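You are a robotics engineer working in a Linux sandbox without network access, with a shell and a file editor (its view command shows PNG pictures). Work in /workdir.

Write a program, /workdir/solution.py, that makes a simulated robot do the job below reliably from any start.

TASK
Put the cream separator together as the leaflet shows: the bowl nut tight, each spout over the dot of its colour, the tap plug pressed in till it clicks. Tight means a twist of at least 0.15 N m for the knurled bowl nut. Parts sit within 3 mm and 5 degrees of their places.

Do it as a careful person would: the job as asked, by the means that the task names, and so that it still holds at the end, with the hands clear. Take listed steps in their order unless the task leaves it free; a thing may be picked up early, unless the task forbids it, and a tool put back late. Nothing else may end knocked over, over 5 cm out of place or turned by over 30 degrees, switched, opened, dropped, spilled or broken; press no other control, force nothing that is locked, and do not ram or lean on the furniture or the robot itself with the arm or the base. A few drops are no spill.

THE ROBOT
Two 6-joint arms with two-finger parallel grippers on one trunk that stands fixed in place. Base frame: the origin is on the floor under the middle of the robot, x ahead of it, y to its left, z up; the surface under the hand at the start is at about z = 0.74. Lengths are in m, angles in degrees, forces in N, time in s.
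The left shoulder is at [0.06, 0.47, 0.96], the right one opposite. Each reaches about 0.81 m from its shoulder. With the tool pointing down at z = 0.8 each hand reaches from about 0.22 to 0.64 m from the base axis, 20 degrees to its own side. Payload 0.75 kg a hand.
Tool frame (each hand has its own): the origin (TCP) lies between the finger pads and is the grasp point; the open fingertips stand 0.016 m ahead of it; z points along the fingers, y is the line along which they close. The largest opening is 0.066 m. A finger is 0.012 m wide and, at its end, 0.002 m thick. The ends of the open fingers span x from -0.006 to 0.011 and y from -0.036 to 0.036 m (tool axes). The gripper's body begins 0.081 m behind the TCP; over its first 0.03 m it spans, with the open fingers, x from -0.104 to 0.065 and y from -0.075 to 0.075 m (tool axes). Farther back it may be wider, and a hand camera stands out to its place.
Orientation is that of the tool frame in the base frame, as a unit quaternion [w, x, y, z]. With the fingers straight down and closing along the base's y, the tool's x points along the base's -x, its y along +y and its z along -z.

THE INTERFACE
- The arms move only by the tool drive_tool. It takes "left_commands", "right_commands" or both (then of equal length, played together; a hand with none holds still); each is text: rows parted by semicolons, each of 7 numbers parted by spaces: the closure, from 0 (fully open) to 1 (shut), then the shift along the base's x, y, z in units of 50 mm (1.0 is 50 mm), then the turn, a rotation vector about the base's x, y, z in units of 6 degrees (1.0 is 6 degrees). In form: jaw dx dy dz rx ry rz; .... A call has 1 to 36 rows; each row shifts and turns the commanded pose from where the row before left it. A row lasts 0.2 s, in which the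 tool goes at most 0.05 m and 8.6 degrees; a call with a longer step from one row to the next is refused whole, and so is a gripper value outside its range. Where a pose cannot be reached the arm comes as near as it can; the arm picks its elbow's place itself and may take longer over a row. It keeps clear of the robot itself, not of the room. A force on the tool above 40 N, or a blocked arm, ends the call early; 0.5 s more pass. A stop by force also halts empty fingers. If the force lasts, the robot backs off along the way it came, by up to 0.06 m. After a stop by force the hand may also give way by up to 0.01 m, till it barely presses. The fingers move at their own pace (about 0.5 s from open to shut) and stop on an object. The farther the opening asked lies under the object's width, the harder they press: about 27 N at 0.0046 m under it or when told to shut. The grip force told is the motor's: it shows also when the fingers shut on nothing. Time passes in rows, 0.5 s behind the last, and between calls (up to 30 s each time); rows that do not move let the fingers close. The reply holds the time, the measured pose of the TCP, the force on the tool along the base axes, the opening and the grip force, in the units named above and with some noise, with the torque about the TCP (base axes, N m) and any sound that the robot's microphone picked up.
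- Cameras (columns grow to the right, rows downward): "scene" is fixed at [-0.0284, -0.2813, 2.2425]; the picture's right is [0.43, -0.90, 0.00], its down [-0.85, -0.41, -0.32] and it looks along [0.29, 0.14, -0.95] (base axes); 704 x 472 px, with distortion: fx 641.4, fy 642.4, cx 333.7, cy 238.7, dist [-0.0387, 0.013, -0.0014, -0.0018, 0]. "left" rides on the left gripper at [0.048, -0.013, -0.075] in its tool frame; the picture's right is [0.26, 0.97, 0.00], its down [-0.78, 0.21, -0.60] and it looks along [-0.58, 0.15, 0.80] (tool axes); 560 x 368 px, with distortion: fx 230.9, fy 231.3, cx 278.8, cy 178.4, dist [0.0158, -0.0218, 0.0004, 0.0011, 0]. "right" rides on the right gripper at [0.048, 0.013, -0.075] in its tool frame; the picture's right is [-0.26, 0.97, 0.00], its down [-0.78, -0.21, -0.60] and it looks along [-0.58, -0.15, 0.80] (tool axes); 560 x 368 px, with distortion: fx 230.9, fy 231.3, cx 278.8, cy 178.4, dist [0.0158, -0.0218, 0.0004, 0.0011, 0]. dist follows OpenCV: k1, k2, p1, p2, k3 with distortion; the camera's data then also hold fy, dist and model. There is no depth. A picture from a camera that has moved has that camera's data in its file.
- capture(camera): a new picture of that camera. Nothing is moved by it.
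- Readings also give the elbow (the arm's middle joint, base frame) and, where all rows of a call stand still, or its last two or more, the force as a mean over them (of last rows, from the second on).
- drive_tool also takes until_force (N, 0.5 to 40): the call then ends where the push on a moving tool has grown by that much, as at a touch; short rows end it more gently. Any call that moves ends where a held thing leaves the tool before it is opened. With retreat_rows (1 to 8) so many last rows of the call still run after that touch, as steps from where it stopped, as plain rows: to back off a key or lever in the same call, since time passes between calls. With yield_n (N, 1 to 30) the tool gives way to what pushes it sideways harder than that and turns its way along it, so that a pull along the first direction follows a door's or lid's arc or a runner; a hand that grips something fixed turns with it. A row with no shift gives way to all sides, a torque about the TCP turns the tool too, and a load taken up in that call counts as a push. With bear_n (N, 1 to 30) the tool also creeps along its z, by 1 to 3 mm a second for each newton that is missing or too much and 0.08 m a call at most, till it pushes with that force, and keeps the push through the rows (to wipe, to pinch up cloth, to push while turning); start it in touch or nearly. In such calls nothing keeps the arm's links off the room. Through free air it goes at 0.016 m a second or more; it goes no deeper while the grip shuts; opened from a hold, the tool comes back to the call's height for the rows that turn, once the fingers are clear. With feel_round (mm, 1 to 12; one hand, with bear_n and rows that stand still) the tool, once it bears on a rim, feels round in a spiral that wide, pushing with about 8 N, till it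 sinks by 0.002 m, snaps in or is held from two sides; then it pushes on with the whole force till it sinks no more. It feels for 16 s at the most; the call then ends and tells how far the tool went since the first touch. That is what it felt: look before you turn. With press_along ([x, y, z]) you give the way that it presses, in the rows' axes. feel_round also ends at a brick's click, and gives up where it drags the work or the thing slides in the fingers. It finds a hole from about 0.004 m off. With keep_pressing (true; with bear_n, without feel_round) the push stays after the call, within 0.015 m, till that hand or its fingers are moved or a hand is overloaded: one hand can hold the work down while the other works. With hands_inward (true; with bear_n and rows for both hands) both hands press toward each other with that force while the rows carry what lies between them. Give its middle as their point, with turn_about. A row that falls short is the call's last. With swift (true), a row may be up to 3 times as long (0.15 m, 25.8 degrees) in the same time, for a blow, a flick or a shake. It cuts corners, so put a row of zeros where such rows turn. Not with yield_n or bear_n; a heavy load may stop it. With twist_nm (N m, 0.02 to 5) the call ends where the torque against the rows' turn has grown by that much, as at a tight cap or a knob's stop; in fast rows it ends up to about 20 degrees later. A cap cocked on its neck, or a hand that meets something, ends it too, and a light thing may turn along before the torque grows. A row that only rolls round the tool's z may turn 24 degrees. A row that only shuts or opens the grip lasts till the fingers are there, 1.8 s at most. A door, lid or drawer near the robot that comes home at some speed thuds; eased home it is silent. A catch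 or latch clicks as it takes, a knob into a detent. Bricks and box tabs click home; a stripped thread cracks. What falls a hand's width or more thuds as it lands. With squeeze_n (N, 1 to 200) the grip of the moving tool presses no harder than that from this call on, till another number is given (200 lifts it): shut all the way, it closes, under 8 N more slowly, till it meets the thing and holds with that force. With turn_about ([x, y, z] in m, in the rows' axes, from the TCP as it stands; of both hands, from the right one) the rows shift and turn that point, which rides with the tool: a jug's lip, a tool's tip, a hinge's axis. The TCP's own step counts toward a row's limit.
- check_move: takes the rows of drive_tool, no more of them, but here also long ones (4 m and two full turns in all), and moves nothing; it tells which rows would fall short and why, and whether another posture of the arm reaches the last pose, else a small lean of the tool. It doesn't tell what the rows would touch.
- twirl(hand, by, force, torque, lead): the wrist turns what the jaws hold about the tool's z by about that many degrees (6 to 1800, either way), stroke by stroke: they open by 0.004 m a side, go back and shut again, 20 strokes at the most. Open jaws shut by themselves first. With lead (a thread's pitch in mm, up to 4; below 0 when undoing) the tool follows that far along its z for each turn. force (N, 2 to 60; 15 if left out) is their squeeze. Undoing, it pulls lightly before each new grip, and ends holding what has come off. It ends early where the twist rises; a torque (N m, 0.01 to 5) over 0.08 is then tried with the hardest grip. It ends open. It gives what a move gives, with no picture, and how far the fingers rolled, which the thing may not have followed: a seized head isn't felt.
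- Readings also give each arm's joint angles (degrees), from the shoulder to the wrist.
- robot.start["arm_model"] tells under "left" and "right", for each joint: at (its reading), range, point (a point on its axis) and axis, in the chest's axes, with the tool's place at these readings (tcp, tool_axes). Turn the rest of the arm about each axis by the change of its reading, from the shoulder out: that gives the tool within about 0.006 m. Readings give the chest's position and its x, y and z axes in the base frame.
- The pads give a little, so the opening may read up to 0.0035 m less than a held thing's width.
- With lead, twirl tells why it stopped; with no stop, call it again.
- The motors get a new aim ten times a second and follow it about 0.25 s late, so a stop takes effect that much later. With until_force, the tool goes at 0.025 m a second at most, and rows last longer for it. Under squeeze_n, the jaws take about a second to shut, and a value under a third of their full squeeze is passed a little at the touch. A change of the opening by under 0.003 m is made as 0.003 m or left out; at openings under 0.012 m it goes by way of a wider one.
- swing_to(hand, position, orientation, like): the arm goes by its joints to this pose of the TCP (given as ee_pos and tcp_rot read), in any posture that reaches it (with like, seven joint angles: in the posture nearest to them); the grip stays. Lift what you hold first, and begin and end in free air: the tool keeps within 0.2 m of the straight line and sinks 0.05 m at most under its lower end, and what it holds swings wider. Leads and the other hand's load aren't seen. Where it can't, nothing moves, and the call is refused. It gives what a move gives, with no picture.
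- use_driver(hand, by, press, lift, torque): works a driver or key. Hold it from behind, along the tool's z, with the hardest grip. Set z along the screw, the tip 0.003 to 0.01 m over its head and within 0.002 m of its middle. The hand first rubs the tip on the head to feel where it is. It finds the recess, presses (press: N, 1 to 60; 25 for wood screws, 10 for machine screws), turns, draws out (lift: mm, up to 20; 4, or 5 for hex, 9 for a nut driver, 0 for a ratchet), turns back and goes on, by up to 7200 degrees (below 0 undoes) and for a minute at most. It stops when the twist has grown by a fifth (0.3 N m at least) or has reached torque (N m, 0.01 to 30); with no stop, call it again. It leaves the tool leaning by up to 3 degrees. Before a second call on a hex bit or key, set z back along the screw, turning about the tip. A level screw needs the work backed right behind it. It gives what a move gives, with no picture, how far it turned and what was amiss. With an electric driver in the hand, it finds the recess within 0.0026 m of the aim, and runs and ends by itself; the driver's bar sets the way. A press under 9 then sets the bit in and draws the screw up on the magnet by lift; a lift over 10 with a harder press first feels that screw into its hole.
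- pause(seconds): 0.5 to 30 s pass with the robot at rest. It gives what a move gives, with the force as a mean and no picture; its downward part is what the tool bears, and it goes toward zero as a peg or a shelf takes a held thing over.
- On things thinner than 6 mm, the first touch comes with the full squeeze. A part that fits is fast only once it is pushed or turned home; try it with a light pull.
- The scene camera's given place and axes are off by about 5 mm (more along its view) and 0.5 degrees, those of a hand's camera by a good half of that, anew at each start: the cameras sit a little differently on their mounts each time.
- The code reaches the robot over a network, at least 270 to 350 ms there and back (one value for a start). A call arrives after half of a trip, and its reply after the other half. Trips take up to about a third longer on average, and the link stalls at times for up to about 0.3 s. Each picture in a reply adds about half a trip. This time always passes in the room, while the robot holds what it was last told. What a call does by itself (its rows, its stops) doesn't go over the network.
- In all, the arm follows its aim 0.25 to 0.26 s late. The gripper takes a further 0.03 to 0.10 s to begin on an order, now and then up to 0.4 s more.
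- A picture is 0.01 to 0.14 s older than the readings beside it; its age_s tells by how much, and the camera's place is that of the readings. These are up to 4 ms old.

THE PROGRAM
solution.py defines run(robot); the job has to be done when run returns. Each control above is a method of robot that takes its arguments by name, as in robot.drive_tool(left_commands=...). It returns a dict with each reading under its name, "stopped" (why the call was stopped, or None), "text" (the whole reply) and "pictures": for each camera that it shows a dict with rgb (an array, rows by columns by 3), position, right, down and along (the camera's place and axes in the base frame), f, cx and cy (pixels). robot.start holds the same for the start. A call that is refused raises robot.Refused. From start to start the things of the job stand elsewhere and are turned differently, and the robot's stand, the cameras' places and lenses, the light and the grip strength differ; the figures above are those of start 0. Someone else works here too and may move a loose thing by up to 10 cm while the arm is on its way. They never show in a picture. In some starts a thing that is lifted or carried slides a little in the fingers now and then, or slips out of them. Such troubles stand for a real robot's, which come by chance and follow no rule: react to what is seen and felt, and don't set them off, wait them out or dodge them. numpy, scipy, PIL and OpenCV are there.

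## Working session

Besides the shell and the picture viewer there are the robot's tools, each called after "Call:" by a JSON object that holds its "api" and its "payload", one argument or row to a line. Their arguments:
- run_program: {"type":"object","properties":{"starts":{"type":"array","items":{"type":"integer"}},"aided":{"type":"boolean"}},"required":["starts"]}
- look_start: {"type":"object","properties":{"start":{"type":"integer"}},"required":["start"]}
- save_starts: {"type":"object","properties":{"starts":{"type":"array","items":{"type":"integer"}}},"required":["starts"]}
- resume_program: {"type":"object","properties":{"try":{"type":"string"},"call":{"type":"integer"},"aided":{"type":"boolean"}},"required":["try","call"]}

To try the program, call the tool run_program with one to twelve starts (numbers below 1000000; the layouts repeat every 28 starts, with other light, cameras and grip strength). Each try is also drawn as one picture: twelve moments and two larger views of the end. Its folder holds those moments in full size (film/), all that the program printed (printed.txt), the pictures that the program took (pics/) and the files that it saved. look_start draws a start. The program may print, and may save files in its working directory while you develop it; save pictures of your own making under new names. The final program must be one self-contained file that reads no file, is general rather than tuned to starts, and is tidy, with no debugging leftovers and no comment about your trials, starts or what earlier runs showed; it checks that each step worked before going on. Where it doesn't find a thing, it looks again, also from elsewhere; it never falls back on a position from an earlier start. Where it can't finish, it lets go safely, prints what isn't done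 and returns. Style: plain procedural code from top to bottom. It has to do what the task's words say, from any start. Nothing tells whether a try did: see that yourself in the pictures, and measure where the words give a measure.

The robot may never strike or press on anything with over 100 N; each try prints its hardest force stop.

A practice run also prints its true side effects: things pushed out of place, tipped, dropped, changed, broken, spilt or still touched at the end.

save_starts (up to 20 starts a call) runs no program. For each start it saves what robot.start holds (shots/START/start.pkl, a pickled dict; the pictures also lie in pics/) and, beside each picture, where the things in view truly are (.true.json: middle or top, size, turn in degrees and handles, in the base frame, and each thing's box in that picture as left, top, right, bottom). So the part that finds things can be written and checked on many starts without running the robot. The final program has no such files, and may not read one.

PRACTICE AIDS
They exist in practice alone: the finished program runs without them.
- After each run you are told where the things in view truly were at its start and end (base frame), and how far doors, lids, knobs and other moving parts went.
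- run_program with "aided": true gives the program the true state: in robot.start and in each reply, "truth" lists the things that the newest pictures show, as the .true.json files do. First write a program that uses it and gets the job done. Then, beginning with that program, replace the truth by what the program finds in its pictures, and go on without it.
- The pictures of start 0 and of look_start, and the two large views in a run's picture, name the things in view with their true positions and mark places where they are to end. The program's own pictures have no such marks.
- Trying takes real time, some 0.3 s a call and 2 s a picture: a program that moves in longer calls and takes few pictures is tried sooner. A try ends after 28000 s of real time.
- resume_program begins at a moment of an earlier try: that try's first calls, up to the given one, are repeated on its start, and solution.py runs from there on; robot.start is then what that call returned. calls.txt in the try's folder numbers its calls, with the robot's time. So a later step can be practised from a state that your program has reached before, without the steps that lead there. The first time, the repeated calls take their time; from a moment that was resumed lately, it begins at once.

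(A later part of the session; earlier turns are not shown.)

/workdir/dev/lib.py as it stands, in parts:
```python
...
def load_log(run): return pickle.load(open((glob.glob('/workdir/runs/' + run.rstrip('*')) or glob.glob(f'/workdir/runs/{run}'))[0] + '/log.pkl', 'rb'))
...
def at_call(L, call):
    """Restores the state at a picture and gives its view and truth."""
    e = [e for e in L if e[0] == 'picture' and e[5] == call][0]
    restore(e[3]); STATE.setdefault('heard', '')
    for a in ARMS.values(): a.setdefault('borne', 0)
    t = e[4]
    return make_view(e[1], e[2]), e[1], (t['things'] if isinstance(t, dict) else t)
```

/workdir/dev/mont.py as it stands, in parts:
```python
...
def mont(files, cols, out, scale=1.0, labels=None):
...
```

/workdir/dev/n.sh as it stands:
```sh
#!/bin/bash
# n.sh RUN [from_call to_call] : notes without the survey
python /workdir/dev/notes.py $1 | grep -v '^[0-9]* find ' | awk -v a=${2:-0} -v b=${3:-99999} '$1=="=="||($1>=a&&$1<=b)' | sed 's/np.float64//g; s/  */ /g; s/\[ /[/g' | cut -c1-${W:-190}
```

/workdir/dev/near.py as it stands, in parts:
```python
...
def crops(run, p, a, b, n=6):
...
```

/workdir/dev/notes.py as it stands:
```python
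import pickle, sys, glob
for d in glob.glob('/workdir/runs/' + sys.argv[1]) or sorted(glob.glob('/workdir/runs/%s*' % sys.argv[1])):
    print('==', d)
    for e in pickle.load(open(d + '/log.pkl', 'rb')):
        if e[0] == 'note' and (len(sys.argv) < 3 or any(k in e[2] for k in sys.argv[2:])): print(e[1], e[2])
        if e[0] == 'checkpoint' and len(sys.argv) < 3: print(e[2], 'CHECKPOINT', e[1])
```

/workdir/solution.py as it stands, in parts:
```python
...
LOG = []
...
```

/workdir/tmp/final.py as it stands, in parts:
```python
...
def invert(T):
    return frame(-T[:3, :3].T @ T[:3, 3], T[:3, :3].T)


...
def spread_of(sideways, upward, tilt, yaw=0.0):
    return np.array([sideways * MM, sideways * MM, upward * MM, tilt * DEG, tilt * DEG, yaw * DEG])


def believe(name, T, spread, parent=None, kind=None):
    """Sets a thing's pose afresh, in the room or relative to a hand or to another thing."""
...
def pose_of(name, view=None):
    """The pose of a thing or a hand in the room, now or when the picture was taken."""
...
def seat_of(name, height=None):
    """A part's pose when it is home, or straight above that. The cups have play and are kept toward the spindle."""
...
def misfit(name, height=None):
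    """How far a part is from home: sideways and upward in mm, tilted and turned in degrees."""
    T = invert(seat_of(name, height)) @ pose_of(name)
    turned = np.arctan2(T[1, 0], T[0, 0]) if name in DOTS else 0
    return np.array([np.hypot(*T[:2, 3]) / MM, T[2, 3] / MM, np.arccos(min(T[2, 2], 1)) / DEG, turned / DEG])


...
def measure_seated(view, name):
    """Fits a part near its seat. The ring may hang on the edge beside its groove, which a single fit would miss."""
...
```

```bash
cd /workdir; W=210 dev/n.sh 038_start110 | grep -E "slant|truth|TROUBLE|DONE|GAVE|test|plan|caught|search|found|put back|relay|closed|CRASH" 
```

```text
28 search plug left [370.1 87.9 1002.3]
31 search plug right [368.1 -88.1 1005.6]
34 search plug left [265.2 -40.8 1013.6]
36 search plug left [374.5 91.9 1016.8]
36 found plug [612.8 -74.4 755.3]
36 plan base left 40 1.04
38 truth ('brass top disc', [0.395, 0.099, 0.777], [0.759, 0.794], 0) believed [590.9 99.9 740.1] 0.07
40 truth ('brass top disc', [0.395, 0.099, 0.777], [0.759, 0.794], 0) believed [591. 100. 740.1] 0.22
43 closed [-0.4 -0.2 -0.5] after [-0.3 -0. -0.5] width 15.30 24.90
84 DONE base ('brass top disc', [0.395, 0.099, 0.777], [0.759, 0.794], 0) believed [455.2 -50.3 829.4] 1.65
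84 plan disc 1 left 35 2.42
86 slant disc 1 0.85 0 False
86 truth ('cone disc', [0.308, 0.28, 0.772], [0.759, 0.784], 0) believed [309.9 280.1 758.7] 0.09
88 slant disc 1 0.80 0.73 0.25
88 truth ('cone disc', [0.308, 0.28, 0.772], [0.759, 0.784], 0) believed [310. 280.2 758.8] 0.17
90 closed [0.1 -0.5 -0.1] after [-0.2 -0.4 0.2] width 56.80 25.10
94 TROUBLE fit_part ('disc 1',) test drop ('drop', 6, 10) 
100 plan disc 1 left 35 2.44
102 slant disc 1 0.85 0 False
102 truth ('cone disc', [0.307, 0.28, 0.772], [0.759, 0.784], 0) believed [309.6 279.4 758.6] 0.20
104 slant disc 1 0.81 0 False
104 truth ('cone disc', [0.307, 0.28, 0.772], [0.759, 0.784], 0) believed [309.5 279.4 758.7] 0.19
106 closed [-0.6 -0.3 -0. ] after [-1.6 0.3 -0.1] width 56.80 24.70
137 DONE disc 1 ('cone disc', [0.455, -0.051, 0.85], [0.838, 0.862], 0) believed [455.1 -48.1 838.2] 1.47
137 plan disc 2 left 30 2.25
139 slant disc 2 0.77 0.70 0.16
139 truth ('cone disc', [0.396, 0.189, 0.772], [0.759, 0.784], 0) believed [399.5 187.5 758.5] 0.05
141 slant disc 2 0.76 0.68 0.49
141 truth ('cone disc', [0.396, 0.189, 0.772], [0.759, 0.784], 0) believed [399.7 187.6 758.6] 0.25
144 closed [0.3 -0.5 -0.5] after [0.7 -0.5 -0. ] width 58.70 25.00
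148 TROUBLE fit_part ('disc 2',) test drop ('drop', 9, 5) 
154 plan disc 2 left 30 2.26
156 slant disc 2 0.50 0.70 35.38
156 truth ('cone disc', [0.397, 0.189, 0.776], [0.745, 0.806], 36) believed [407.3 189.9 764.7] 35.27
156 TROUBLE fit_part ('disc 2',) it lies another way 
160 plan disc 2 left 35 1.70
162 slant disc 2 0.88 0 False
162 truth ('cone disc', [0.397, 0.189, 0.776], [0.745, 0.806], 36) believed [407.3 189.5 764.6] 35.74
164 slant disc 2 0.76 0.42 34.85
164 truth ('cone disc', [0.397, 0.189, 0.776], [0.745, 0.806], 36) believed [407.6 189.4 765. ] 35.66
166 closed [0.6 0.3 0.1] after [0.4 0.4 0.4] width 56.70 25.10
191 DONE disc 2 ('cone disc', [0.455, -0.05, 0.854], [0.842, 0.866], 0) believed [455.4 -49.2 842.3] 0.50
191 plan disc 3 left 35 2.47
193 slant disc 3 0.67 0.61 0.90
193 truth ('cone disc', [0.399, 0.369, 0.772], [0.759, 0.784], 0) believed [402.2 369.5 757.4] 0.08
195 slant disc 3 0.74 0.67 0.47
195 truth ('cone disc', [0.399, 0.369, 0.772], [0.759, 0.784], 0) believed [403.5 368.5 757.9] 0.28
197 closed [-0.2 -1.2 -0.7] after [-0.9 -0.8 -0.7] width 58.60 25.00
206 test offset [-5.1 -2. 0. ]
214 DONE disc 3 ('cone disc', [0.455, -0.05, 0.858], [0.846, 0.87], 0) believed [455.6 -49.8 846.3] 0.86
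214 plan disc 4 left 35 2.38
216 slant disc 4 0.77 0.73 1.18
216 truth ('cone disc', [0.307, 0.19, 0.772], [0.759, 0.784], 0) believed [308.3 188.3 758.9] 0.21
218 slant disc 4 0.73 0.68 0.93
218 truth ('cone disc', [0.307, 0.19, 0.772], [0.759, 0.784], 0) believed [308.4 188.4 758.6] 0.39
221 closed [0.7 0.7 0.2] after [0.4 1.3 0. ] width 58.60 24.60
225 TROUBLE fit_part ('disc 4',) test drop ('drop', 12, 10) 
231 plan disc 4 left 35 2.40
233 slant disc 4 0.76 0.70 0.87
233 truth ('cone disc', [0.308, 0.19, 0.772], [0.759, 0.784], 0) believed [309.4 188.1 758.6] 0.50
235 slant disc 4 0.72 0.65 0.94
235 truth ('cone disc', [0.308, 0.19, 0.772], [0.759, 0.784], 0) believed [309.2 188.2 758.7] 0.64
237 closed [-0. -0.3 0.1] after [-1.2 0.7 0.1] width 57.30 24.90
254 DONE disc 4 ('cone disc', [0.455, -0.05, 0.862], [0.85, 0.874], 0) believed [455.4 -49.5 850.1] 0.92
254 plan disc 5 left 30 2.38
256 slant disc 5 0.74 0.70 0.84
256 truth ('cone disc', [0.399, 0.278, 0.772], [0.759, 0.784], 0) believed [402.5 276.5 758.4] 0.25
258 slant disc 5 0.67 0.60 0.19
258 truth ('cone disc', [0.399, 0.278, 0.772], [0.759, 0.784], 0) believed [402.3 276.8 758.8] 0.14
260 closed [0.1 -0.9 0.3] after [-0.6 -0.1 0.3] width 58.60 25.00
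269 test offset [-6.6 -2.4 0. ]
281 TROUBLE fit_part ('disc 5',) the arm cannot reach there 
286 put back disc 5 1 1.13
293 plan disc 5 left 30 2.41
295 slant disc 5 0.77 0.72 0.84
295 truth ('cone disc', [0.4, 0.277, 0.772], [0.759, 0.784], 0) believed [403.2 275.9 758.2] 0.46
297 slant disc 5 0.70 0.64 0.58
297 truth ('cone disc', [0.4, 0.277, 0.772], [0.759, 0.784], 0) believed [403.3 276.6 758.4] 0.36
299 closed [-0.9 -0.3 0.7] after [-1.8 0.1 1.5] width 56.10 24.90
314 TROUBLE fit_part ('disc 5',) it does not show in the hand 
319 put back disc 5 25 inf
326 plan disc 5 left 30 2.47
328 slant disc 5 0.50 0.69 36.77
328 truth ('cone disc', [0.409, 0.277, 0.776], [0.744, 0.808], 37) believed [420.1 275.6 764.6] 36.85
328 TROUBLE fit_part ('disc 5',) it lies another way 
332 plan disc 5 left 35 2.26
334 slant disc 5 0.76 0.70 36.67
334 truth ('cone disc', [0.409, 0.277, 0.776], [0.744, 0.808], 37) believed [416.4 275.8 764.2] 36.95
336 slant disc 5 0.75 0.70 36.92
336 truth ('cone disc', [0.409, 0.277, 0.776], [0.744, 0.808], 37) believed [416.1 275.8 764.1] 36.99
338 closed [0.8 0.2 0.5] after [0.4 0.4 1. ] width 56.70 24.50
384 DONE disc 5 ('cone disc', [0.455, -0.05, 0.866], [0.854, 0.878], 0) believed [456. -48.5 853.9] 0.35
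384 plan disc 6 right 30 1.63
387 slant disc 6 0.76 0.70 0.48
387 truth ('cone disc', [0.311, 0.1, 0.772], [0.759, 0.784], 0) believed [310.6 99.6 758.9] 0.45
389 slant disc 6 0.78 0.73 0.17
389 truth ('cone disc', [0.311, 0.1, 0.772], [0.759, 0.784], 0) believed [310.4 99.2 759.2] 0.25
392 closed [0.1 0.8 1.5] after [-0.3 -0.2 1.4] width 56.70 24.60
402 test offset [2.7 -1.2 0. ]
405 TROUBLE fit_part ('disc 6',) test drop on top 
413 DONE disc 6 ('cone disc', [0.456, -0.051, 0.87], [0.858, 0.882], 0) believed [455.3 -50.6 858.5] 0.43
413 plan top disc right 30 2.30
416 slant top disc 0.60 0.57 1.30
416 truth ('brass top disc', [0.401, 0.097, 0.777], [0.759, 0.794], 0) believed [401.4 97.3 758.4] 0.08
418 slant top disc 0.63 0.57 0.96
418 truth ('brass top disc', [0.401, 0.097, 0.777], [0.759, 0.794], 0) believed [403. 96.7 759.3] 0.41
421 closed [0. 0.6 1.3] after [-1.3 -0.7 1. ] width 57.10 25.40
422 TROUBLE fit_part ('top disc',) stopped in row 10 (right hand): the held thing left the tool; the commanded pose is now the measured one 
428 plan top disc right 30 2.21
430 slant top disc 0.50 0.54 34.60
430 truth ('brass top disc', [0.403, 0.095, 0.78], [0.746, 0.814], 35) believed [399.9 103.1 764.9] 34.33
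430 TROUBLE fit_part ('top disc',) it lies another way 
434 plan top disc left 40 1.71
437 slant top disc 0.64 0.61 35.18
437 truth ('brass top disc', [0.403, 0.095, 0.78], [0.746, 0.814], 35) believed [400.1 102.1 765.3] 34.50
439 slant top disc 0.68 0.64 35.32
439 truth ('brass top disc', [0.403, 0.095, 0.78], [0.746, 0.814], 35) believed [399.9 102. 764.9] 34.68
441 closed [-0.7 0.5 -0.9] after [-0.3 1.2 -0.3] width 58.60 25.40
445 TROUBLE fit_part ('top disc',) test drop ('drop', 8, 8) 
451 plan top disc right 30 2.21
454 slant top disc 0.50 0.26 39.20
454 truth ('brass top disc', [0.394, 0.151, 0.766], [0.724, 0.808], 119) believed [403. 96.7 759.3] 0.41
454 TROUBLE fit_part ('top disc',) a part is no longer where it was 
456 GAVE UP top disc
```

```bash
cd /workdir; W=170 dev/n.sh 038_start110 262 384 | grep -vE "slant|truth|take look|post" | head -120; for d in runs/036_start* runs/038*; do echo $d $(stat -c %y $(ls $d/pics/*.png | head -1) | cut -c12-19) $(stat -c %y $d/film.png | cut -c12-19) $(wc -l < $d/calls.txt); done; uptime; ps aux --sort=-%cpu | head -4 | cut -c1-150
```

```text
== /workdir/runs/038_start110
262 sight disc 5 0.76 moved [-0.8 0.3 -0.3 -2.3 -0.3 -3.3] [0.46, 0.45, 0.46, 0.61] w 58.60
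264 sight disc 5 0.73 moved [-0.1 -0.2 0.2 0.3 -0.1 -0.2] [0.78, None, None, 0.6] w 58.60
265 watch r disc 5 0.61 [0.59, None, 0.69, 0.66] [1.2 74.3 0.3 0. ] [1.3 75.1 0.3 0. ]
268 sight disc 5 0.73 moved [0.2 0. -0.1 -0.1 0.3 0.1] [0.79, None, None, 0.45] w 58.60
269 watch r disc 5 0.57 [0.59, 0.46, 0.65, 0.68] [1.2 40.7 0.6 0. ] [1.3 41.3 0.6 0. ]
269 test offset [-6.6 -2.4 0. ]
270 down to 33.00 [-2.4 -5.2 40. ] [10.4, -12.2, 14.1]
271 watch r disc 5 0.42 [0.58, None, 0.67, 0.71] [5.8 40. 1.8 0. ] [5.4 41. 3.9 0. ]
273 sight disc 5 0.84 moved [0.1 -0.2 -0. -1.7 -7.4 -4.3] [0.78, 0.66, None, None] w 58.60
274 watch r disc 5 0.58 [0.59, 0.48, 0.66, 0.68] [1. 38.5 7.3 0. ] [0.8 39.4 7.6 0. ]
275 down to 32.00 [2.1 -1.1 52.9] [-1.9, 2.2, 0.4]
276 watch r disc 5 0.51 [0.59, 0.46, 0.63, 0.69] [2.1 53. 1.7 0. ] [3.2 53.4 1.5 0. ]
278 sight disc 5 0.81 moved [0.3 -0.2 -0.1 -0.6 -0. 0.2] [0.77, 0.59, None, None] w 58.60
279 watch r disc 5 0.54 [0.6, 0.46, 0.63, 0.71] [1.6 38.1 0.8 0. ] [1.6 38.7 0.8 0. ]
280 down to 31.00 [1.1 -0.5 35.5] [17.2, -21.1, 2.4]
281 watch r disc 5 0.61 [0.59, 0.46, 0.64, 0.68] [1. 35.5 0.5 0. ] [1.2 35.6 1.4 0. ]
281 TROUBLE fit_part ('disc 5',) the arm cannot reach there 
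286 put back disc 5 1 1.13
293 plan disc 5 left 30 2.41
299 closed [-0.9 -0.3 0.7] after [-1.8 0.1 1.5] width 56.10 24.90
301 sight disc 5 0.72 moved [-0.7 1.2 -4.2 -10.3 -0.4 3.5] [0.5, 0.49, 0.61, 0.45] w 56.10
303 sight disc 5 0.77 moved [0.2 -0.3 0. 0.5 0.5 -0.4] [0.79, None, None, 0.6] w 56.10
304 watch r disc 5 0.68 [0.58, None, 0.73, 0.7] [1.8 75.2 1.2 0. ] [1.8 75.8 1.2 0. ]
307 sight disc 5 0.74 moved [0. -0.1 -0. 0.1 0.2 -0.1] [0.79, 0.67, None, None] w 56.00
308 watch r disc 5 0.63 [0.59, None, 0.69, 0.71] [2.2 39.6 0.1 0. ] [2.2 40.1 0.3 0. ]
309 down to 33.00 [0.1 0.1 31.1] [-3.6, 3.7, 1.7]
310 down to 22.50 [3. 2. 23.] [-11.3, 15.3, 1.8]
311 down to 12.00 [4.8 -0.4 22.6] [9.8, -6.6, 13.8]
312 watch r disc 5 None [0.61, None, 0.49, 0.54] [4.7 22.6 0.9 0. ] [4.7 22.7 0.9 0. ]
314 TROUBLE fit_part ('disc 5',) it does not show in the hand 
319 put back disc 5 25 inf
326 plan disc 5 left 30 2.47
328 TROUBLE fit_part ('disc 5',) it lies another way 
332 plan disc 5 left 35 2.26
338 closed [0.8 0.2 0.5] after [0.4 0.4 1. ] width 56.70 24.50
340 sight disc 5 0.71 moved [-1.1 0.2 -1.3 -1.4 -0. 0.8] [None, None, None, None] w 56.70
342 sight disc 5 0.66 moved [0.1 -0. 0. 0. -0.2 -0. ] [0.83, None, None, 0.66] w 56.70
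343 watch r disc 5 0.66 [0.59, 0.5, 0.58, 0.63] [2.6 77.5 0.3 0. ] [2.6 78.3 0.4 0. ]
346 sight disc 5 0.67 moved [0.1 0. -0.1 0.1 0.2 -0. ] [0.78, None, None, 0.54] w 56.70
347 watch r disc 5 0.56 [0.62, 0.49, 0.6, 0.66] [0.4 39.5 0.4 0. ] [0.6 40.2 0.3 0. ]
348 down to 33.00 [0.2 0.2 32.5] [0.8, -0.7, 3.6]
349 down to 22.50 [0.5 -0.4 26.3] [3.7, -4.2, 5.3]
350 watch r disc 5 0.56 [0.61, 0.49, 0.55, 0.68] [0.5 26.3 0.1 0. ] [0.4 26.4 1.2 0. ]
352 sight disc 5 0.67 moved [-0.1 0. 0.1 0.3 1. 0. ] [0.77, None, None, 0.53] w 56.70
353 watch r disc 5 0.55 [0.62, 0.48, 0.57, 0.66] [1.6 40. 1. 0. ] [1.5 41.1 0.7 0. ]
354 down to 32.00 [-2.3 -0.6 30.4] [-4.1, 4.5, 2.5]
355 down to 22.00 [1.2 -1. 26.1] [2.6, -4.4, 5.9]
356 watch r disc 5 0.56 [0.58, 0.53, 0.57, 0.71] [1.4 26.2 0.3 0. ] [1. 24.6 0.6 0. ]
358 sight disc 5 0.67 moved [-0.3 0.3 -0.3 0.3 -0. -0.3] [0.78, None, None, 0.5] w 56.70
359 watch r disc 5 0.53 [0.6, None, 0.58, 0.68] [0.3 40.9 0.6 0. ] [0.4 42.2 0.6 0. ]
360 down to 31.00 [-1.7 -1.8 32. ] [2.0, -3.2, 4.4]
361 down to 21.50 [0.5 -1.2 26.5] [2.5, -4.3, 6.7]
362 watch r disc 5 0.55 [0.57, 0.5, 0.62, 0.72] [1.2 26.5 0.8 0. ] [1. 26.3 1.5 0. ]
364 sight disc 5 0.65 moved [-0.1 0. 0. 0.4 0.6 -0.1] [0.81, 0.71, None, 0.51] w 56.70
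365 watch r disc 5 0.53 [0.59, None, 0.59, 0.7] [0.6 38.3 0.7 0. ] [0.4 39.6 0.3 0. ]
366 down to 30.00 [0.1 0.7 31.6] [2.5, -3.3, 4.2]
367 down to 21.00 [-0.1 -2.1 26.4] [4.8, -5.2, 6.6]
368 watch r disc 5 0.57 [0.59, None, 0.64, 0.73] [2. 26.4 0.5 0. ] [1.8 26.2 1.1 0. ]
370 sight disc 5 0.68 moved [-0.2 -0.1 0.1 0.4 0.5 -0.1] [0.78, None, 0.45, 0.54] w 56.70
371 watch r disc 5 0.58 [0.61, None, 0.62, 0.69] [0.9 39. 0.8 0. ] [1.1 40.2 0.4 0. ]
372 down to 29.00 [-1.8 -1. 29.6] [1.4, -2.5, 4.8]
373 down to 20.50 [0.2 -1.3 26.2] [-0.5, 0.4, 6.5]
374 watch r disc 5 0.51 [0.6, 0.49, 0.59, 0.73] [1.3 26.2 0.4 0. ] [1.5 25.7 0.9 0. ]
376 sight disc 5 0.66 moved [-0. 0.3 -0.1 -0.2 0.9 0.2] [0.8, None, 0.47, 0.54] w 56.70
377 watch r disc 5 0.58 [0.6, 0.45, 0.56, 0.68] [0.4 39.5 1. 0. ] [0.2 40.5 0.6 0. ]
378 down to 29.00 [0.1 0.4 30.4] [2.5, -2.0, 4.2]
379 down to 20.50 [-0.1 0.6 23. ] [4.1, -4.3, 5.0]
380 down to 12.00 [0.1 0.7 13.4] [0.7, -0.6, 3.8]
381 watch r disc 5 0.57 [0.6, 0.48, 0.67, 0.7] [0.7 13.4 0.1 0. ] [0.8 13.4 0.2 0. ]
384 inspect r disc 5 0.75 [0.58, 0.47, 0.63] [1.3 -0.5 0.5 0. ]
384 DONE disc 5 ('cone disc', [0.455, -0.05, 0.866], [0.854, 0.878], 0) believed [456. -48.5 853.9] 0.35
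384 CHECKPOINT 5 disc 5
384 plan disc 6 right 30 1.63
runs/036_start105 00:00:00 00:00:00 329
runs/036_start106 00:00:00 00:00:00 658
runs/036_start107 00:00:00 00:00:00 624
runs/036_start108 00:00:00 00:00:00 673
runs/036_start109 00:00:00 00:00:00 645
runs/036_start110 00:00:00 00:00:00 389
runs/036_start111 00:00:00 00:00:00 284
runs/036_start112 00:00:00 00:00:00 733
runs/036_start113 00:00:00 00:00:00 662
runs/036_start114 00:00:00 00:00:00 639
runs/036_start115 00:00:00 00:00:00 657
runs/036_start116 00:00:00 00:00:00 627
runs/038_start110 00:00:00 00:00:00 461
runs/038_start111 00:00:00 00:00:00 336
 09:53:38 up  2:39,  0 users,  load average: 0.07, 0.04, 0.11
USER       PID %CPU %MEM    VSZ   RSS TTY      STAT START   TIME COMMAND
agent     3529  2.3  0.0   5624  2816 ?        S    09:53   0:00 bash /dev/fd/3
root         1  0.5  0.3  65240 13244 ?        S<Ll 07:14   0:52 /process_api --firecracker-init --addr 0.0.0.0:2024 --max-ws-buffer-size 32768 --bloc
```

```bash
cd /workdir; export OMP_NUM_THREADS=1; python3 dev/final.py /workdir/solution.py; python -m py_compile solution.py; wc -l solution.py; rm -rf tmp/src_v039; cp -r src tmp/src_v039; cp solution.py tmp/solution_v039.py; W=150 dev/n.sh 038_start111 | grep -E "caught|CRASH|Traceback"; timeout 60 python - <<'P'
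import sys; sys.path.insert(0, '/workdir/dev')
from lib import *
L = load_log('038_start110')
for call, name in (350, 'disc 5'), (384, 'disc 5'), (343, 'disc 5'), (254, 'disc 5'):
    v, hand, t = at_call(L, call); del LOG[:]
    believe(name, invert(pose_of('stand')) @ seat_of(name), spread_of(1.5, 1.5, 1.5), 'stand')
    fit = measure_seated(v, name); print(call, fit and round(fit['quality'], 2), misfit(name), [e[2] for e in LOG if e[0] == 'note'])
P
```

```text
unused ['run']
2618 lines
2618 solution.py
350 None [ 2.2001 -3.1938  1.1887  0.    ] ['caught disc 5 0.54 [ -0.1  12.2 137.1] False']
384 0.75 [ 1.3703 -0.7151  0.6047  0.    ] []
343 None [ 0.8257 -2.8989  1.5241  0.    ] ['caught disc 5 0.53 [-21.3   0.2 141.3] False']
254 None [ 0.8779 -4.0323  1.2768  0.    ] ['caught disc 5 0.52 [-13.    2.3 133.8] False']
```

Call:
{"api": "run_program", "payload": {
  "starts": [117,118,119,120]
}}

```text
start 117: the program ran to its end; ended at 1678 s after 728 calls; force stops 0; side effects: none; picture: runs/039_start117/film.png
truly, at the start (base frame, m): bowl base middle [0.517, 0.238, 0.783], turned 151.0 degrees; sealing ring middle [0.302, 0.293, 0.76], turned -86.0 degrees; cone disc middle [0.308, 0.204, 0.772], turned -86.0 degrees; cone disc middle [0.313, 0.114, 0.772], turned -86.0 degrees; cone disc middle [0.319, 0.024, 0.772], turned -86.0 degrees; cone disc middle [0.392, 0.299, 0.772], turned -86.0 degrees; cone disc middle [0.397, 0.209, 0.772], turned -86.0 degrees; cone disc middle [0.403, 0.119, 0.772], turned -86.0 degrees; brass top disc middle [0.408, 0.03, 0.777], turned -86.0 degrees; bowl hood middle [0.547, 0.05, 0.773], turned 37.0 degrees; skim milk spout middle [0.438, -0.289, 0.769], turned -3.0 degrees; cream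 spout middle [0.361, -0.505, 0.761], turned -73.0 degrees; float chamber middle [0.619, -0.368, 0.763], turned -74.0 degrees; milk float middle [0.613, 0.154, 0.753], turned 99.0 degrees; milk tank middle [0.564, -0.621, 0.78], turned -55.0 degrees; knurled bowl nut middle [0.529, 0.354, 0.746], turned 111.0 degrees
truly, at the end (base frame, m): skim milk spout middle [0.437, -0.124, 0.858], turned 125.0 degrees; cream spout middle [0.437, -0.177, 0.9], turned -124.0 degrees; float chamber middle [0.456, -0.15, 0.936], turned -36.0 degrees; milk tank middle [0.456, -0.15, 0.991], turned -7.0 degrees; tap plug middle [0.456, -0.15, 1.004], turned -162.0 degrees; separator crank middle [0.58, -0.212, 0.792], turned to 0.0 degrees (shut 0.0, open 360.0); draining board middle [0.355, 0.162, 0.763], turned -86.0 degrees; tap stand middle [0.31, -0.15, 0.75], turned -90.0 degrees
truly, parts that move: separator crank turns from 0 (shut) to 360 (open) degrees: 0 at the start, 0 to 0 on the way, 0 at the end

start 118: the program ran to its end; ended at 1694 s after 732 calls; force stops 0; side effects: none; picture: runs/039_start118/film.png
truly, at the start (base frame, m): bowl base middle [0.5, 0.087, 0.783], turned 22.0 degrees; sealing ring middle [0.282, 0.358, 0.76], turned -90.0 degrees; cone disc middle [0.283, 0.268, 0.772], turned -90.0 degrees; cone disc middle [0.284, 0.178, 0.772], turned -90.0 degrees; cone disc middle [0.284, 0.088, 0.772], turned -90.0 degrees; cone disc middle [0.372, 0.359, 0.772], turned -90.0 degrees; cone disc middle [0.373, 0.269, 0.772], turned -90.0 degrees; cone disc middle [0.374, 0.179, 0.772], turned -90.0 degrees; brass top disc middle [0.374, 0.089, 0.777], turned -90.0 degrees; bowl hood middle [0.562, 0.235, 0.773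], turned -83.0 degrees; skim milk spout middle [0.356, -0.206, 0.769], turned 5.0 degrees; cream spout middle [0.279, -0.408, 0.761], turned -76.0 degrees; float chamber middle [0.625, -0.203, 0.763], turned 1.0 degrees; milk float middle [0.453, 0.506, 0.753], turned -143.0 degrees; milk tank middle [0.529, -0.426, 0.78], turned -69.0 degrees; knurled bowl nut middle [0.488, 0.221, 0.746], turned 2.0 degrees
truly, at the end (base frame, m): skim milk spout middle [0.387, -0.024, 0.858], turned 125.0 degrees; cream spout middle [0.386, -0.077, 0.9], turned -126.0 degrees; float chamber middle [0.405, -0.051, 0.936], turned 23.0 degrees; milk tank middle [0.404, -0.051, 0.991], turned -85.0 degrees; tap plug middle [0.404, -0.051, 1.004], turned -164.0 degrees; draining board middle [0.327, 0.224, 0.763], turned -89.0 degrees
truly, parts that move: separator crank turns from 0 (shut) to 360 (open) degrees: 0 at the start, 0 to 0 on the way, 0 at the end
Trouble in trying to fit the ring: it does not sit right.
Trouble in trying to fit the nut: a part is no longer where it was.
Trouble in trying to fit the nut: no hand can bring it home.
Trouble in trying to fit the nut: no hand can bring it home.

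start 119: the program ran to its end; ended at 1595 s after 688 calls; force stops 0; side effects: none; picture: runs/039_start119/film.png
truly, at the start (base frame, m): bowl base middle [0.483, 0.094, 0.783], turned 170.0 degrees; sealing ring middle [0.253, 0.41, 0.76], turned -93.0 degrees; cone disc middle [0.249, 0.32, 0.772], turned -93.0 degrees; cone disc middle [0.244, 0.23, 0.772], turned -93.0 degrees; cone disc middle [0.239, 0.141, 0.772], turned -93.0 degrees; cone disc middle [0.343, 0.406, 0.772], turned -93.0 degrees; cone disc middle [0.338, 0.316, 0.772], turned -93.0 degrees; cone disc middle [0.334, 0.226, 0.772], turned -93.0 degrees; brass top disc middle [0.329, 0.136, 0.777], turned -93.0 degrees; bowl hood middle [0.511, 0.223, 0.773], turned -104.0 degrees; skim milk spout middle [0.281, -0.218, 0.769], turned -15.0 degrees; cream spout middle [0.274, -0.434, 0.761], turned 164.0 degrees; float chamber middle [0.483, -0.252, 0.763], turned -158.0 degrees; milk float middle [0.494, 0.319, 0.753], turned 73.0 degrees; milk tank middle [0.497, -0.469, 0.78], turned -15.0 degrees; knurled bowl nut middle [0.428, 0.361, 0.746], turned -104.0 degrees
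truly, at the end (base frame, m): skim milk spout middle [0.336, -0.024, 0.858], turned 126.0 degrees; cream spout middle [0.336, -0.075, 0.9], turned -127.0 degrees; float chamber middle [0.355, -0.05, 0.936], turned 160.0 degrees; milk tank middle [0.355, -0.049, 0.991], turned -17.0 degrees; tap plug middle [0.355, -0.049, 1.004], turned 128.0 degrees; draining board middle [0.293, 0.268, 0.763], turned -93.0 degrees; leaflet middle [0.666, 0.29, 0.873], turned -90.0 degrees; dairy jug middle [0.724, -0.55, 0.825], turned -65.0 degrees; separator crank middle [0.48, -0.112, 0.792], turned to 0.0 degrees (shut 0.0, open 360.0)
truly, parts that move: separator crank turns from 0 (shut) to 360 (open) degrees: 0 at the start, 0 to 0 on the way, 0 at the end
Trouble in trying to fit the ring: stopped in row 9 (left hand): the held thing left the tool; the commanded pose is now the measured one.
Trouble in trying to fit the top disc: it does not show in the hand.
Trouble in trying to fit the top disc: it lies another way.
Trouble in trying to fit the yellow spout: stopped in row 8 (right hand): the held thing left the tool; the commanded pose is now the measured one.
Trouble in trying to fit the yellow spout: a part is no longer where it was.

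start 120: the program ran to its end; ended at 1690 s after 729 calls; force stops 0; side effects: none; picture: runs/039_start120/film.png
truly, at the start (base frame, m): bowl base middle [0.576, -0.005, 0.783], turned -179.0 degrees; sealing ring middle [0.308, 0.291, 0.76], turned -80.0 degrees; cone disc middle [0.324, 0.203, 0.772], turned -80.0 degrees; cone disc middle [0.34, 0.114, 0.772], turned -80.0 degrees; cone disc middle [0.356, 0.025, 0.772], turned -80.0 degrees; cone disc middle [0.396, 0.307, 0.772], turned -80.0 degrees; cone disc middle [0.412, 0.219, 0.772], turned -80.0 degrees; cone disc middle [0.428, 0.13, 0.772], turned -80.0 degrees; brass top disc middle [0.445, 0.042, 0.777], turned -80.0 degrees; bowl hood middle [0.583, 0.142, 0.773], turned -86.0 degrees; skim milk spout middle [0.381, -0.318, 0.769], turned -15.0 degrees; cream spout middle [0.336, -0.525, 0.761], turned -79.0 degrees; float chamber middle [0.615, -0.344, 0.763], turned -171.0 degrees; milk float middle [0.605, 0.305, 0.753], turned -16.0 degrees; milk tank middle [0.564, -0.611, 0.78], turned 130.0 degrees; knurled bowl nut middle [0.614, 0.374, 0.746], turned -127.0 degrees
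truly, at the end (base frame, m): skim milk spout middle [0.437, -0.124, 0.858], turned 124.0 degrees; cream spout middle [0.437, -0.176, 0.9], turned -126.0 degrees; float chamber middle [0.456, -0.151, 0.936], turned -151.0 degrees; milk tank middle [0.456, -0.151, 0.991], turned -158.0 degrees; tap plug middle [0.456, -0.151, 1.004], turned -93.0 degrees; separator crank middle [0.58, -0.212, 0.792], turned to 0.0 degrees (shut 0.0, open 360.0); draining board middle [0.376, 0.166, 0.763], turned -80.0 degrees; tap stand middle [0.31, -0.15, 0.75], turned -90.0 degrees
truly, parts that move: separator crank turns from 0 (shut) to 360 (open) degrees: 0 at the start, 0 to 0 on the way, 0 at the end
Trouble in trying to fit the base: a part is no longer where it was.
Trouble in trying to fit the ring: it does not sit right.
```

```bash
cd /workdir; cmp solution.py tmp/solution_v039.py && echo same; python - <<'P'
import sys, cv2, numpy as np
sys.path.insert(0,'dev'); from mont import mont
im = cv2.imread('runs/039_start117/film.png'); print(im.shape)
import glob
mont([sorted(glob.glob('runs/039_start%d/film/*.png' % s))[-1] for s in (117,118,119,120)], 2, 'tmp/m.png', 1.0, [117,118,119,120])
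P
```

```text
same
(1000, 1280, 3)
```

View /workdir/tmp/m.png

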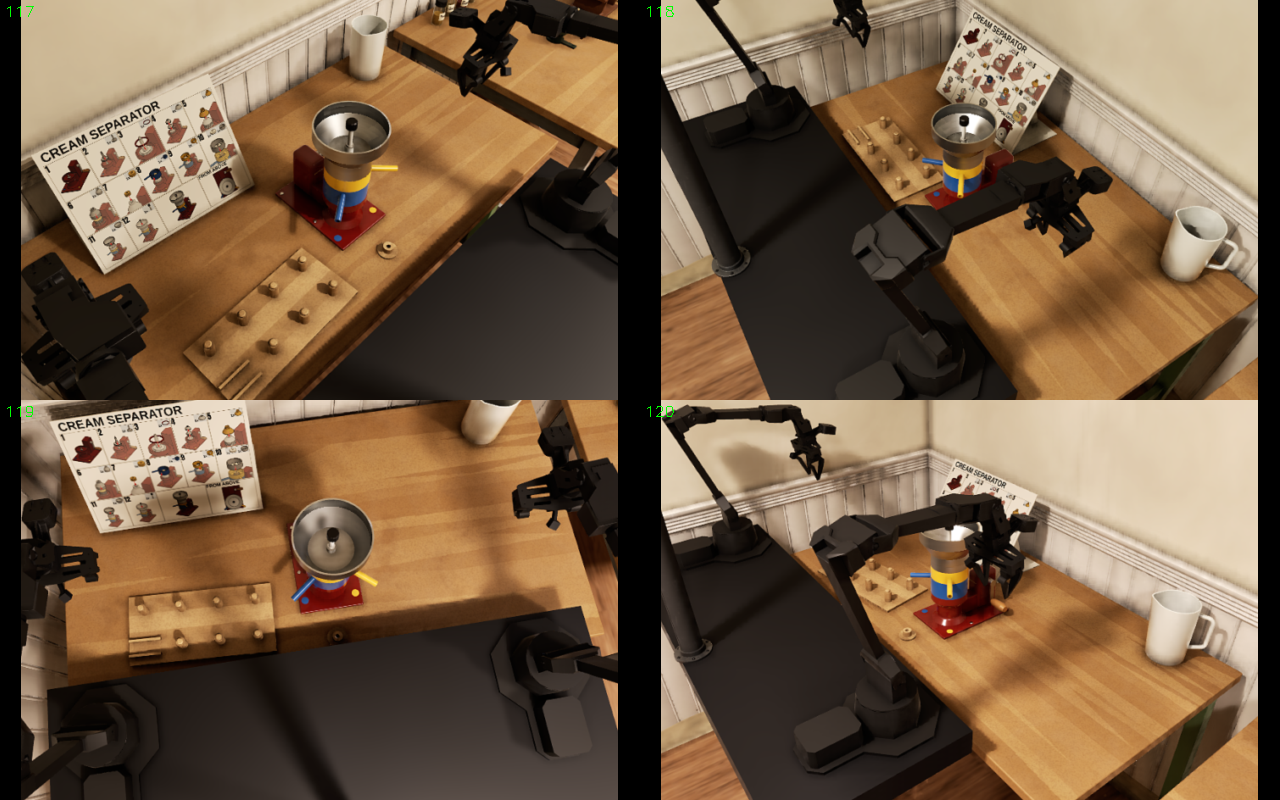

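Call:
{"api": "save_starts", "payload": {
  "starts": [117]
}}

```text
shots/117: start.pkl, pics/000_scene.true.json, pics/000_right.true.json, pics/000_left.true.json
```

```bash
cd /workdir; ls -ld --time-style=full-iso runs/039* runs/038* runs/039_start117/film.png runs/039_start120/film.png tmp/solution_v039.py | cut -c24-; uptime
```

```text
t    4096 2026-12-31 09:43:11.647725214 +0000 runs/038_start110
t    4096 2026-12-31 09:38:26.487713186 +0000 runs/038_start111
t    4096 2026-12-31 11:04:58.399932172 +0000 runs/039_start117
t 1705622 1970-01-01 00:00:00.000000000 +0000 runs/039_start117/film.png
t    4096 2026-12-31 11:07:30.583938591 +0000 runs/039_start118
t    4096 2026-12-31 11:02:37.543926231 +0000 runs/039_start119
t    4096 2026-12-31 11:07:26.639938425 +0000 runs/039_start120
t 1582142 1970-01-01 00:00:00.000000000 +0000 runs/039_start120/film.png
t  123674 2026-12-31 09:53:53.937236533 +0000 tmp/solution_v039.py
 12:57:13 up  5:42,  0 users,  load average: 0.00, 0.00, 0.00
```

Call:
{"api": "run_program", "payload": {
  "starts": [121,122,123,124,125,126]
}}

```text
start 121: the program ran to its end; ended at 1665 s after 724 calls; force stops 1, the hardest at 40 N; side effects: none; picture: runs/041_start121/film.png
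truly, at the start (base frame, m): bowl base middle [0.556, 0.081, 0.783], turned 172.0 degrees; sealing ring middle [0.341, 0.417, 0.76], turned -110.0 degrees; cone disc middle [0.311, 0.332, 0.772], turned -110.0 degrees; cone disc middle [0.281, 0.247, 0.772], turned -110.0 degrees; cone disc middle [0.251, 0.162, 0.772], turned -110.0 degrees; cone disc middle [0.426, 0.386, 0.772], turned -110.0 degrees; cone disc middle [0.396, 0.302, 0.772], turned -110.0 degrees; cone disc middle [0.366, 0.217, 0.772], turned -110.0 degrees; brass top disc middle [0.335, 0.132, 0.777], turned -110.0 degrees; bowl hood middle [0.538, 0.191, 0.773], turned 85.0 degrees; skim milk spout middle [0.362, -0.223, 0.769], turned -2.0 degrees; cream spout middle [0.292, -0.363, 0.761], turned 3.0 degrees; float chamber middle [0.664, -0.255, 0.763], turned 167.0 degrees; milk float middle [0.557, 0.418, 0.753], turned 165.0 degrees; milk tank middle [0.521, -0.501, 0.78], turned 92.0 degrees; knurled bowl nut middle [0.573, 0.323, 0.746], turned 117.0 degrees
truly, at the end (base frame, m): skim milk spout middle [0.385, -0.024, 0.858], turned 126.0 degrees; cream spout middle [0.385, -0.075, 0.9], turned -127.0 degrees; float chamber middle [0.404, -0.05, 0.936], turned -158.0 degrees; milk tank middle [0.405, -0.05, 0.991], turned -132.0 degrees; tap plug middle [0.405, -0.05, 1.004], turned 83.0 degrees; draining board middle [0.339, 0.273, 0.763], turned -110.0 degrees; separator crank middle [0.53, -0.112, 0.792], turned to 0.0 degrees (shut 0.0, open 360.0)
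truly, parts that move: separator crank turns from 0 (shut) to 360 (open) degrees: 0 at the start, 0 to 0 on the way, 0 at the end
Trouble in trying to fit the nut: the grip missed it.
Trouble in trying to fit the float: stopped in row 2 (left hand): the force on the tool passed its limit at 40 N (the readings are from after the stop); the commanded pose is now the measured one.

start 122: the program ran to its end; ended at 1641 s after 693 calls; force stops 0; side effects: none; picture: runs/041_start122/film.png
truly, at the start (base frame, m): bowl base middle [0.539, 0.072, 0.783], turned -109.0 degrees; sealing ring middle [0.278, 0.357, 0.76], turned -94.0 degrees; cone disc middle [0.272, 0.267, 0.772], turned -94.0 degrees; cone disc middle [0.267, 0.177, 0.772], turned -94.0 degrees; cone disc middle [0.261, 0.087, 0.772], turned -94.0 degrees; cone disc middle [0.368, 0.351, 0.772], turned -94.0 degrees; cone disc middle [0.362, 0.261, 0.772], turned -94.0 degrees; cone disc middle [0.357, 0.172, 0.772], turned -94.0 degrees; brass top disc middle [0.351, 0.082, 0.777], turned -94.0 degrees; bowl hood middle [0.482, 0.22, 0.773], turned -103.0 degrees; skim milk spout middle [0.339, -0.26, 0.769], turned 9.0 degrees; cream spout middle [0.314, -0.451, 0.761], turned -127.0 degrees; float chamber middle [0.566, -0.297, 0.763], turned -33.0 degrees; milk float middle [0.505, 0.343, 0.753], turned -166.0 degrees; milk tank middle [0.537, -0.529, 0.78], turned -21.0 degrees; knurled bowl nut middle [0.562, 0.169, 0.746], turned -26.0 degrees
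truly, at the end (base frame, m): skim milk spout middle [0.387, -0.074, 0.858], turned 125.0 degrees; cream spout middle [0.387, -0.126, 0.9], turned -126.0 degrees; float chamber middle [0.406, -0.101, 0.936], turned -13.0 degrees; milk tank middle [0.405, -0.102, 0.991], turned -29.0 degrees; draining board middle [0.315, 0.22, 0.763], turned -94.0 degrees; separator crank middle [0.53, -0.162, 0.792], turned to 0.0 degrees (shut 0.0, open 360.0)
truly, parts that move: separator crank turns from 0 (shut) to 360 (open) degrees: 0 at the start, 0 to 0 on the way, 0 at the end
Trouble in trying to fit the ring: it does not sit right.

start 123: the program ran to its end; ended at 1566 s after 692 calls; force stops 0; side effects: none; picture: runs/041_start123/film.png
truly, at the start (base frame, m): bowl base middle [0.482, 0.056, 0.783], turned 35.0 degrees; sealing ring middle [0.265, 0.351, 0.76], turned -97.0 degrees; cone disc middle [0.254, 0.261, 0.772], turned -97.0 degrees; cone disc middle [0.242, 0.172, 0.772], turned -97.0 degrees; cone disc middle [0.231, 0.083, 0.772], turned -97.0 degrees; cone disc middle [0.354, 0.339, 0.772], turned -97.0 degrees; cone disc middle [0.343, 0.25, 0.772], turned -97.0 degrees; cone disc middle [0.332, 0.161, 0.772], turned -97.0 degrees; brass top disc middle [0.32, 0.071, 0.777], turned -97.0 degrees; bowl hood middle [0.515, 0.449, 0.773], turned -6.0 degrees; skim milk spout middle [0.344, -0.279, 0.769], turned -19.0 degrees; cream spout middle [0.285, -0.48, 0.761], turned -122.0 degrees; float chamber middle [0.611, -0.258, 0.763], turned 177.0 degrees; milk float middle [0.493, 0.218, 0.753], turned -33.0 degrees; milk tank middle [0.531, -0.486, 0.78], turned -16.0 degrees; knurled bowl nut middle [0.592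, 0.085, 0.746], turned -70.0 degrees
truly, at the end (base frame, m): skim milk spout middle [0.386, -0.074, 0.858], turned 126.0 degrees; cream spout middle [0.387, -0.126, 0.9], turned -124.0 degrees; float chamber middle [0.405, -0.099, 0.936], turned -144.0 degrees; milk tank middle [0.404, -0.099, 0.991], turned 96.0 degrees; tap plug middle [0.404, -0.099, 1.004], turned -140.0 degrees; draining board middle [0.291, 0.212, 0.763], turned -97.0 degrees; separator crank middle [0.53, -0.162, 0.792], turned to 0.0 degrees (shut 0.0, open 360.0)
truly, parts that move: separator crank turns from 0 (shut) to 360 (open) degrees: 0 at the start, 0 to 0 on the way, 0 at the end
Trouble in trying to fit the chamber: stopped in row 7 (right hand): the held thing left the tool; the commanded pose is now the measured one.

start 124: the program ran to its end; ended at 1534 s after 670 calls; force stops 0; side effects: none; picture: runs/041_start124/film.png
truly, at the start (base frame, m): bowl base middle [0.5, 0.05, 0.783], turned -90.0 degrees; sealing ring middle [0.245, 0.319, 0.76], turned -87.0 degrees; cone disc middle [0.25, 0.229, 0.772], turned -87.0 degrees; cone disc middle [0.255, 0.139, 0.772], turned -87.0 degrees; cone disc middle [0.26, 0.049, 0.772], turned -87.0 degrees; cone disc middle [0.335, 0.324, 0.772], turned -87.0 degrees; cone disc middle [0.34, 0.234, 0.772], turned -87.0 degrees; cone disc middle [0.345, 0.144, 0.772], turned -87.0 degrees; brass top disc middle [0.35, 0.054, 0.777], turned -87.0 degrees; bowl hood middle [0.466, 0.166, 0.773], turned 131.0 degrees; skim milk spout middle [0.331, -0.268, 0.769], turned -15.0 degrees; cream spout middle [0.27, -0.456, 0.761], turned -110.0 degrees; float chamber middle [0.652, -0.225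, 0.763], turned 112.0 degrees; milk float middle [0.575, 0.227, 0.753], turned -77.0 degrees; milk tank middle [0.493, -0.492, 0.78], turned 159.0 degrees; knurled bowl nut middle [0.477, 0.271, 0.746], turned -98.0 degrees
truly, at the end (base frame, m): skim milk spout middle [0.386, -0.074, 0.858], turned 127.0 degrees; cream spout middle [0.387, -0.127, 0.9], turned -124.0 degrees; float chamber middle [0.405, -0.1, 0.936], turned 135.0 degrees; milk tank middle [0.405, -0.101, 0.991], turned 138.0 degrees; tap plug middle [0.405, -0.101, 1.004], turned 100.0 degrees; draining board middle [0.296, 0.187, 0.763], turned -87.0 degrees; separator crank middle [0.53, -0.162, 0.792], turned to 0.0 degrees (shut 0.0, open 360.0)
truly, parts that move: separator crank turns from 0 (shut) to 360 (open) degrees: 0 at the start, 0 to 0 on the way, 0 at the end
Trouble in trying to fit the blue spout: a part is no longer where it was.

start 125: the program ran to its end; ended at 833 s after 357 calls; force stops 0; side effects: none; picture: runs/041_start125/film.png
truly, at the start (base frame, m): bowl base middle [0.508, 0.099, 0.783], turned -139.0 degrees; sealing ring middle [0.268, 0.349, 0.76], turned -85.0 degrees; cone disc middle [0.276, 0.26, 0.772], turned -85.0 degrees; cone disc middle [0.284, 0.17, 0.772], turned -85.0 degrees; cone disc middle [0.291, 0.08, 0.772], turned -85.0 degrees; cone disc middle [0.358, 0.357, 0.772], turned -85.0 degrees; cone disc middle [0.366, 0.267, 0.772], turned -85.0 degrees; cone disc middle [0.373, 0.178, 0.772], turned -85.0 degrees; brass top disc middle [0.381, 0.088, 0.777], turned -85.0 degrees; bowl hood middle [0.556, 0.228, 0.773], turned 53.0 degrees; skim milk spout middle [0.372, -0.215, 0.769], turned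 178.0 degrees; cream spout middle [0.345, -0.432, 0.761], turned 154.0 degrees; float chamber middle [0.641, -0.198, 0.763], turned -164.0 degrees; milk float middle [0.553, 0.329, 0.753], turned 125.0 degrees; milk tank middle [0.546, -0.407, 0.78], turned 5.0 degrees; knurled bowl nut middle [0.482, 0.37, 0.746], turned -52.0 degrees
truly, at the end (base frame, m): bowl base middle [0.405, -0.05, 0.871], turned 176.0 degrees; sealing ring middle [0.405, -0.05, 0.835], turned 138.0 degrees; bowl hood middle [0.405, -0.051, 0.871], turned 49.0 degrees; skim milk spout middle [0.372, -0.215, 0.769], turned 178.0 degrees; cream spout middle [0.345, -0.432, 0.761], turned 154.0 degrees; float chamber middle [0.641, -0.198, 0.763], turned -164.0 degrees; milk float middle [0.553, 0.329, 0.753], turned 125.0 degrees; milk tank middle [0.546, -0.407, 0.78], turned 5.0 degrees; knurled bowl nut middle [0.465, 0.384, 0.753], turned 75.0 degrees; tap plug middle [0.643, -0.06, 0.75], turned -52.0 degrees; draining board middle [0.326, 0.217, 0.763], turned -85.0 degrees; separator crank middle [0.53, -0.112, 0.792], turned to 0.0 degrees (shut 0.0, open 360.0)
truly, parts that move: separator crank turns from 0 (shut) to 360 (open) degrees: 0 at the start, 0 to 0 on the way, 0 at the end
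Trouble in trying to fit the nut: it does not sit right.
Trouble in trying to fit the nut: a part is no longer where it was.
Trouble in trying to fit the nut: the grip missed it.
Trouble in trying to fit the nut: a part is no longer where it was.
Trouble in trying to fit the nut: a part is no longer where it was.
Trouble in trying to fit the nut: a part is no longer where it was.
Trouble in trying to fit the nut: a part is no longer where it was.
Trouble in trying to fit the nut: a part is no longer where it was.
Stopped: a part is no longer where it was. Not done: fit the nut, tighten the nut, bring the plug within reach, fit the blue spout, set the spouts over their dots, fit the yellow spout, fit the chamber, fit the float, fit the tank, fit the plug, press in the plug, centre the cups and check the spouts.

start 126: the program ran to its end; ended at 1515 s after 670 calls; force stops 0; side effects: none; picture: runs/041_start126/film.png
truly, at the start (base frame, m): bowl base middle [0.567, 0.138, 0.783], turned 114.0 degrees; sealing ring middle [0.241, 0.404, 0.76], turned -78.0 degrees; cone disc middle [0.26, 0.316, 0.772], turned -78.0 degrees; cone disc middle [0.279, 0.228, 0.772], turned -78.0 degrees; cone disc middle [0.297, 0.139, 0.772], turned -78.0 degrees; cone disc middle [0.33, 0.422, 0.772], turned -78.0 degrees; cone disc middle [0.348, 0.334, 0.772], turned -78.0 degrees; cone disc middle [0.367, 0.246, 0.772], turned -78.0 degrees; brass top disc middle [0.385, 0.158, 0.777], turned -78.0 degrees; bowl hood middle [0.581, 0.295, 0.773], turned -95.0 degrees; skim milk spout middle [0.331, -0.168, 0.769], turned -15.0 degrees; cream spout middle [0.297, -0.371, 0.761], turned -79.0 degrees; float chamber middle [0.615, -0.17, 0.763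], turned 119.0 degrees; milk float middle [0.555, 0.42, 0.753], turned -29.0 degrees; milk tank middle [0.5, -0.428, 0.78], turned 60.0 degrees; knurled bowl nut middle [0.337, 0.507, 0.746], turned -151.0 degrees
truly, at the end (base frame, m): skim milk spout middle [0.387, 0.026, 0.858], turned 126.0 degrees; cream spout middle [0.388, -0.027, 0.9], turned -125.0 degrees; float chamber middle [0.407, -0.001, 0.936], turned 140.0 degrees; milk tank middle [0.406, -0.001, 0.991], turned 41.0 degrees; tap plug middle [0.406, -0.001, 1.004], turned -92.0 degrees; draining board middle [0.314, 0.281, 0.763], turned -78.0 degrees
Trouble in trying to fit the ring: it does not sit right.
Trouble in trying to fit the ring: there is no room for the fingers.
```

```bash
cd /workdir; cmp solution.py tmp/solution_v039.py && echo same; python - <<'P'
import sys, glob, cv2
sys.path.insert(0,'dev'); from mont import mont; from near import crops
last = lambda s, n: [f for f in sorted(glob.glob('runs/041_start%d/pics/*.png' % s)) if 'scene' not in f][-n:]
ims = [cv2.resize(cv2.rotate(cv2.imread(f), cv2.ROTATE_180), (456, 300)) for f in last(122, 3)]
ims += [cv2.resize(cv2.imread(sorted(glob.glob('runs/041_start122/film/*.png'))[-1]), (456, 300))]
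ims += crops('041_start122', [.405, -.102, 1.0], 660, 999, 4) + crops('041_start125', [.465, .384, .753], 290, 999, 4)
mont(ims, 4, 'tmp/m.png')
P
```

```text
same
```

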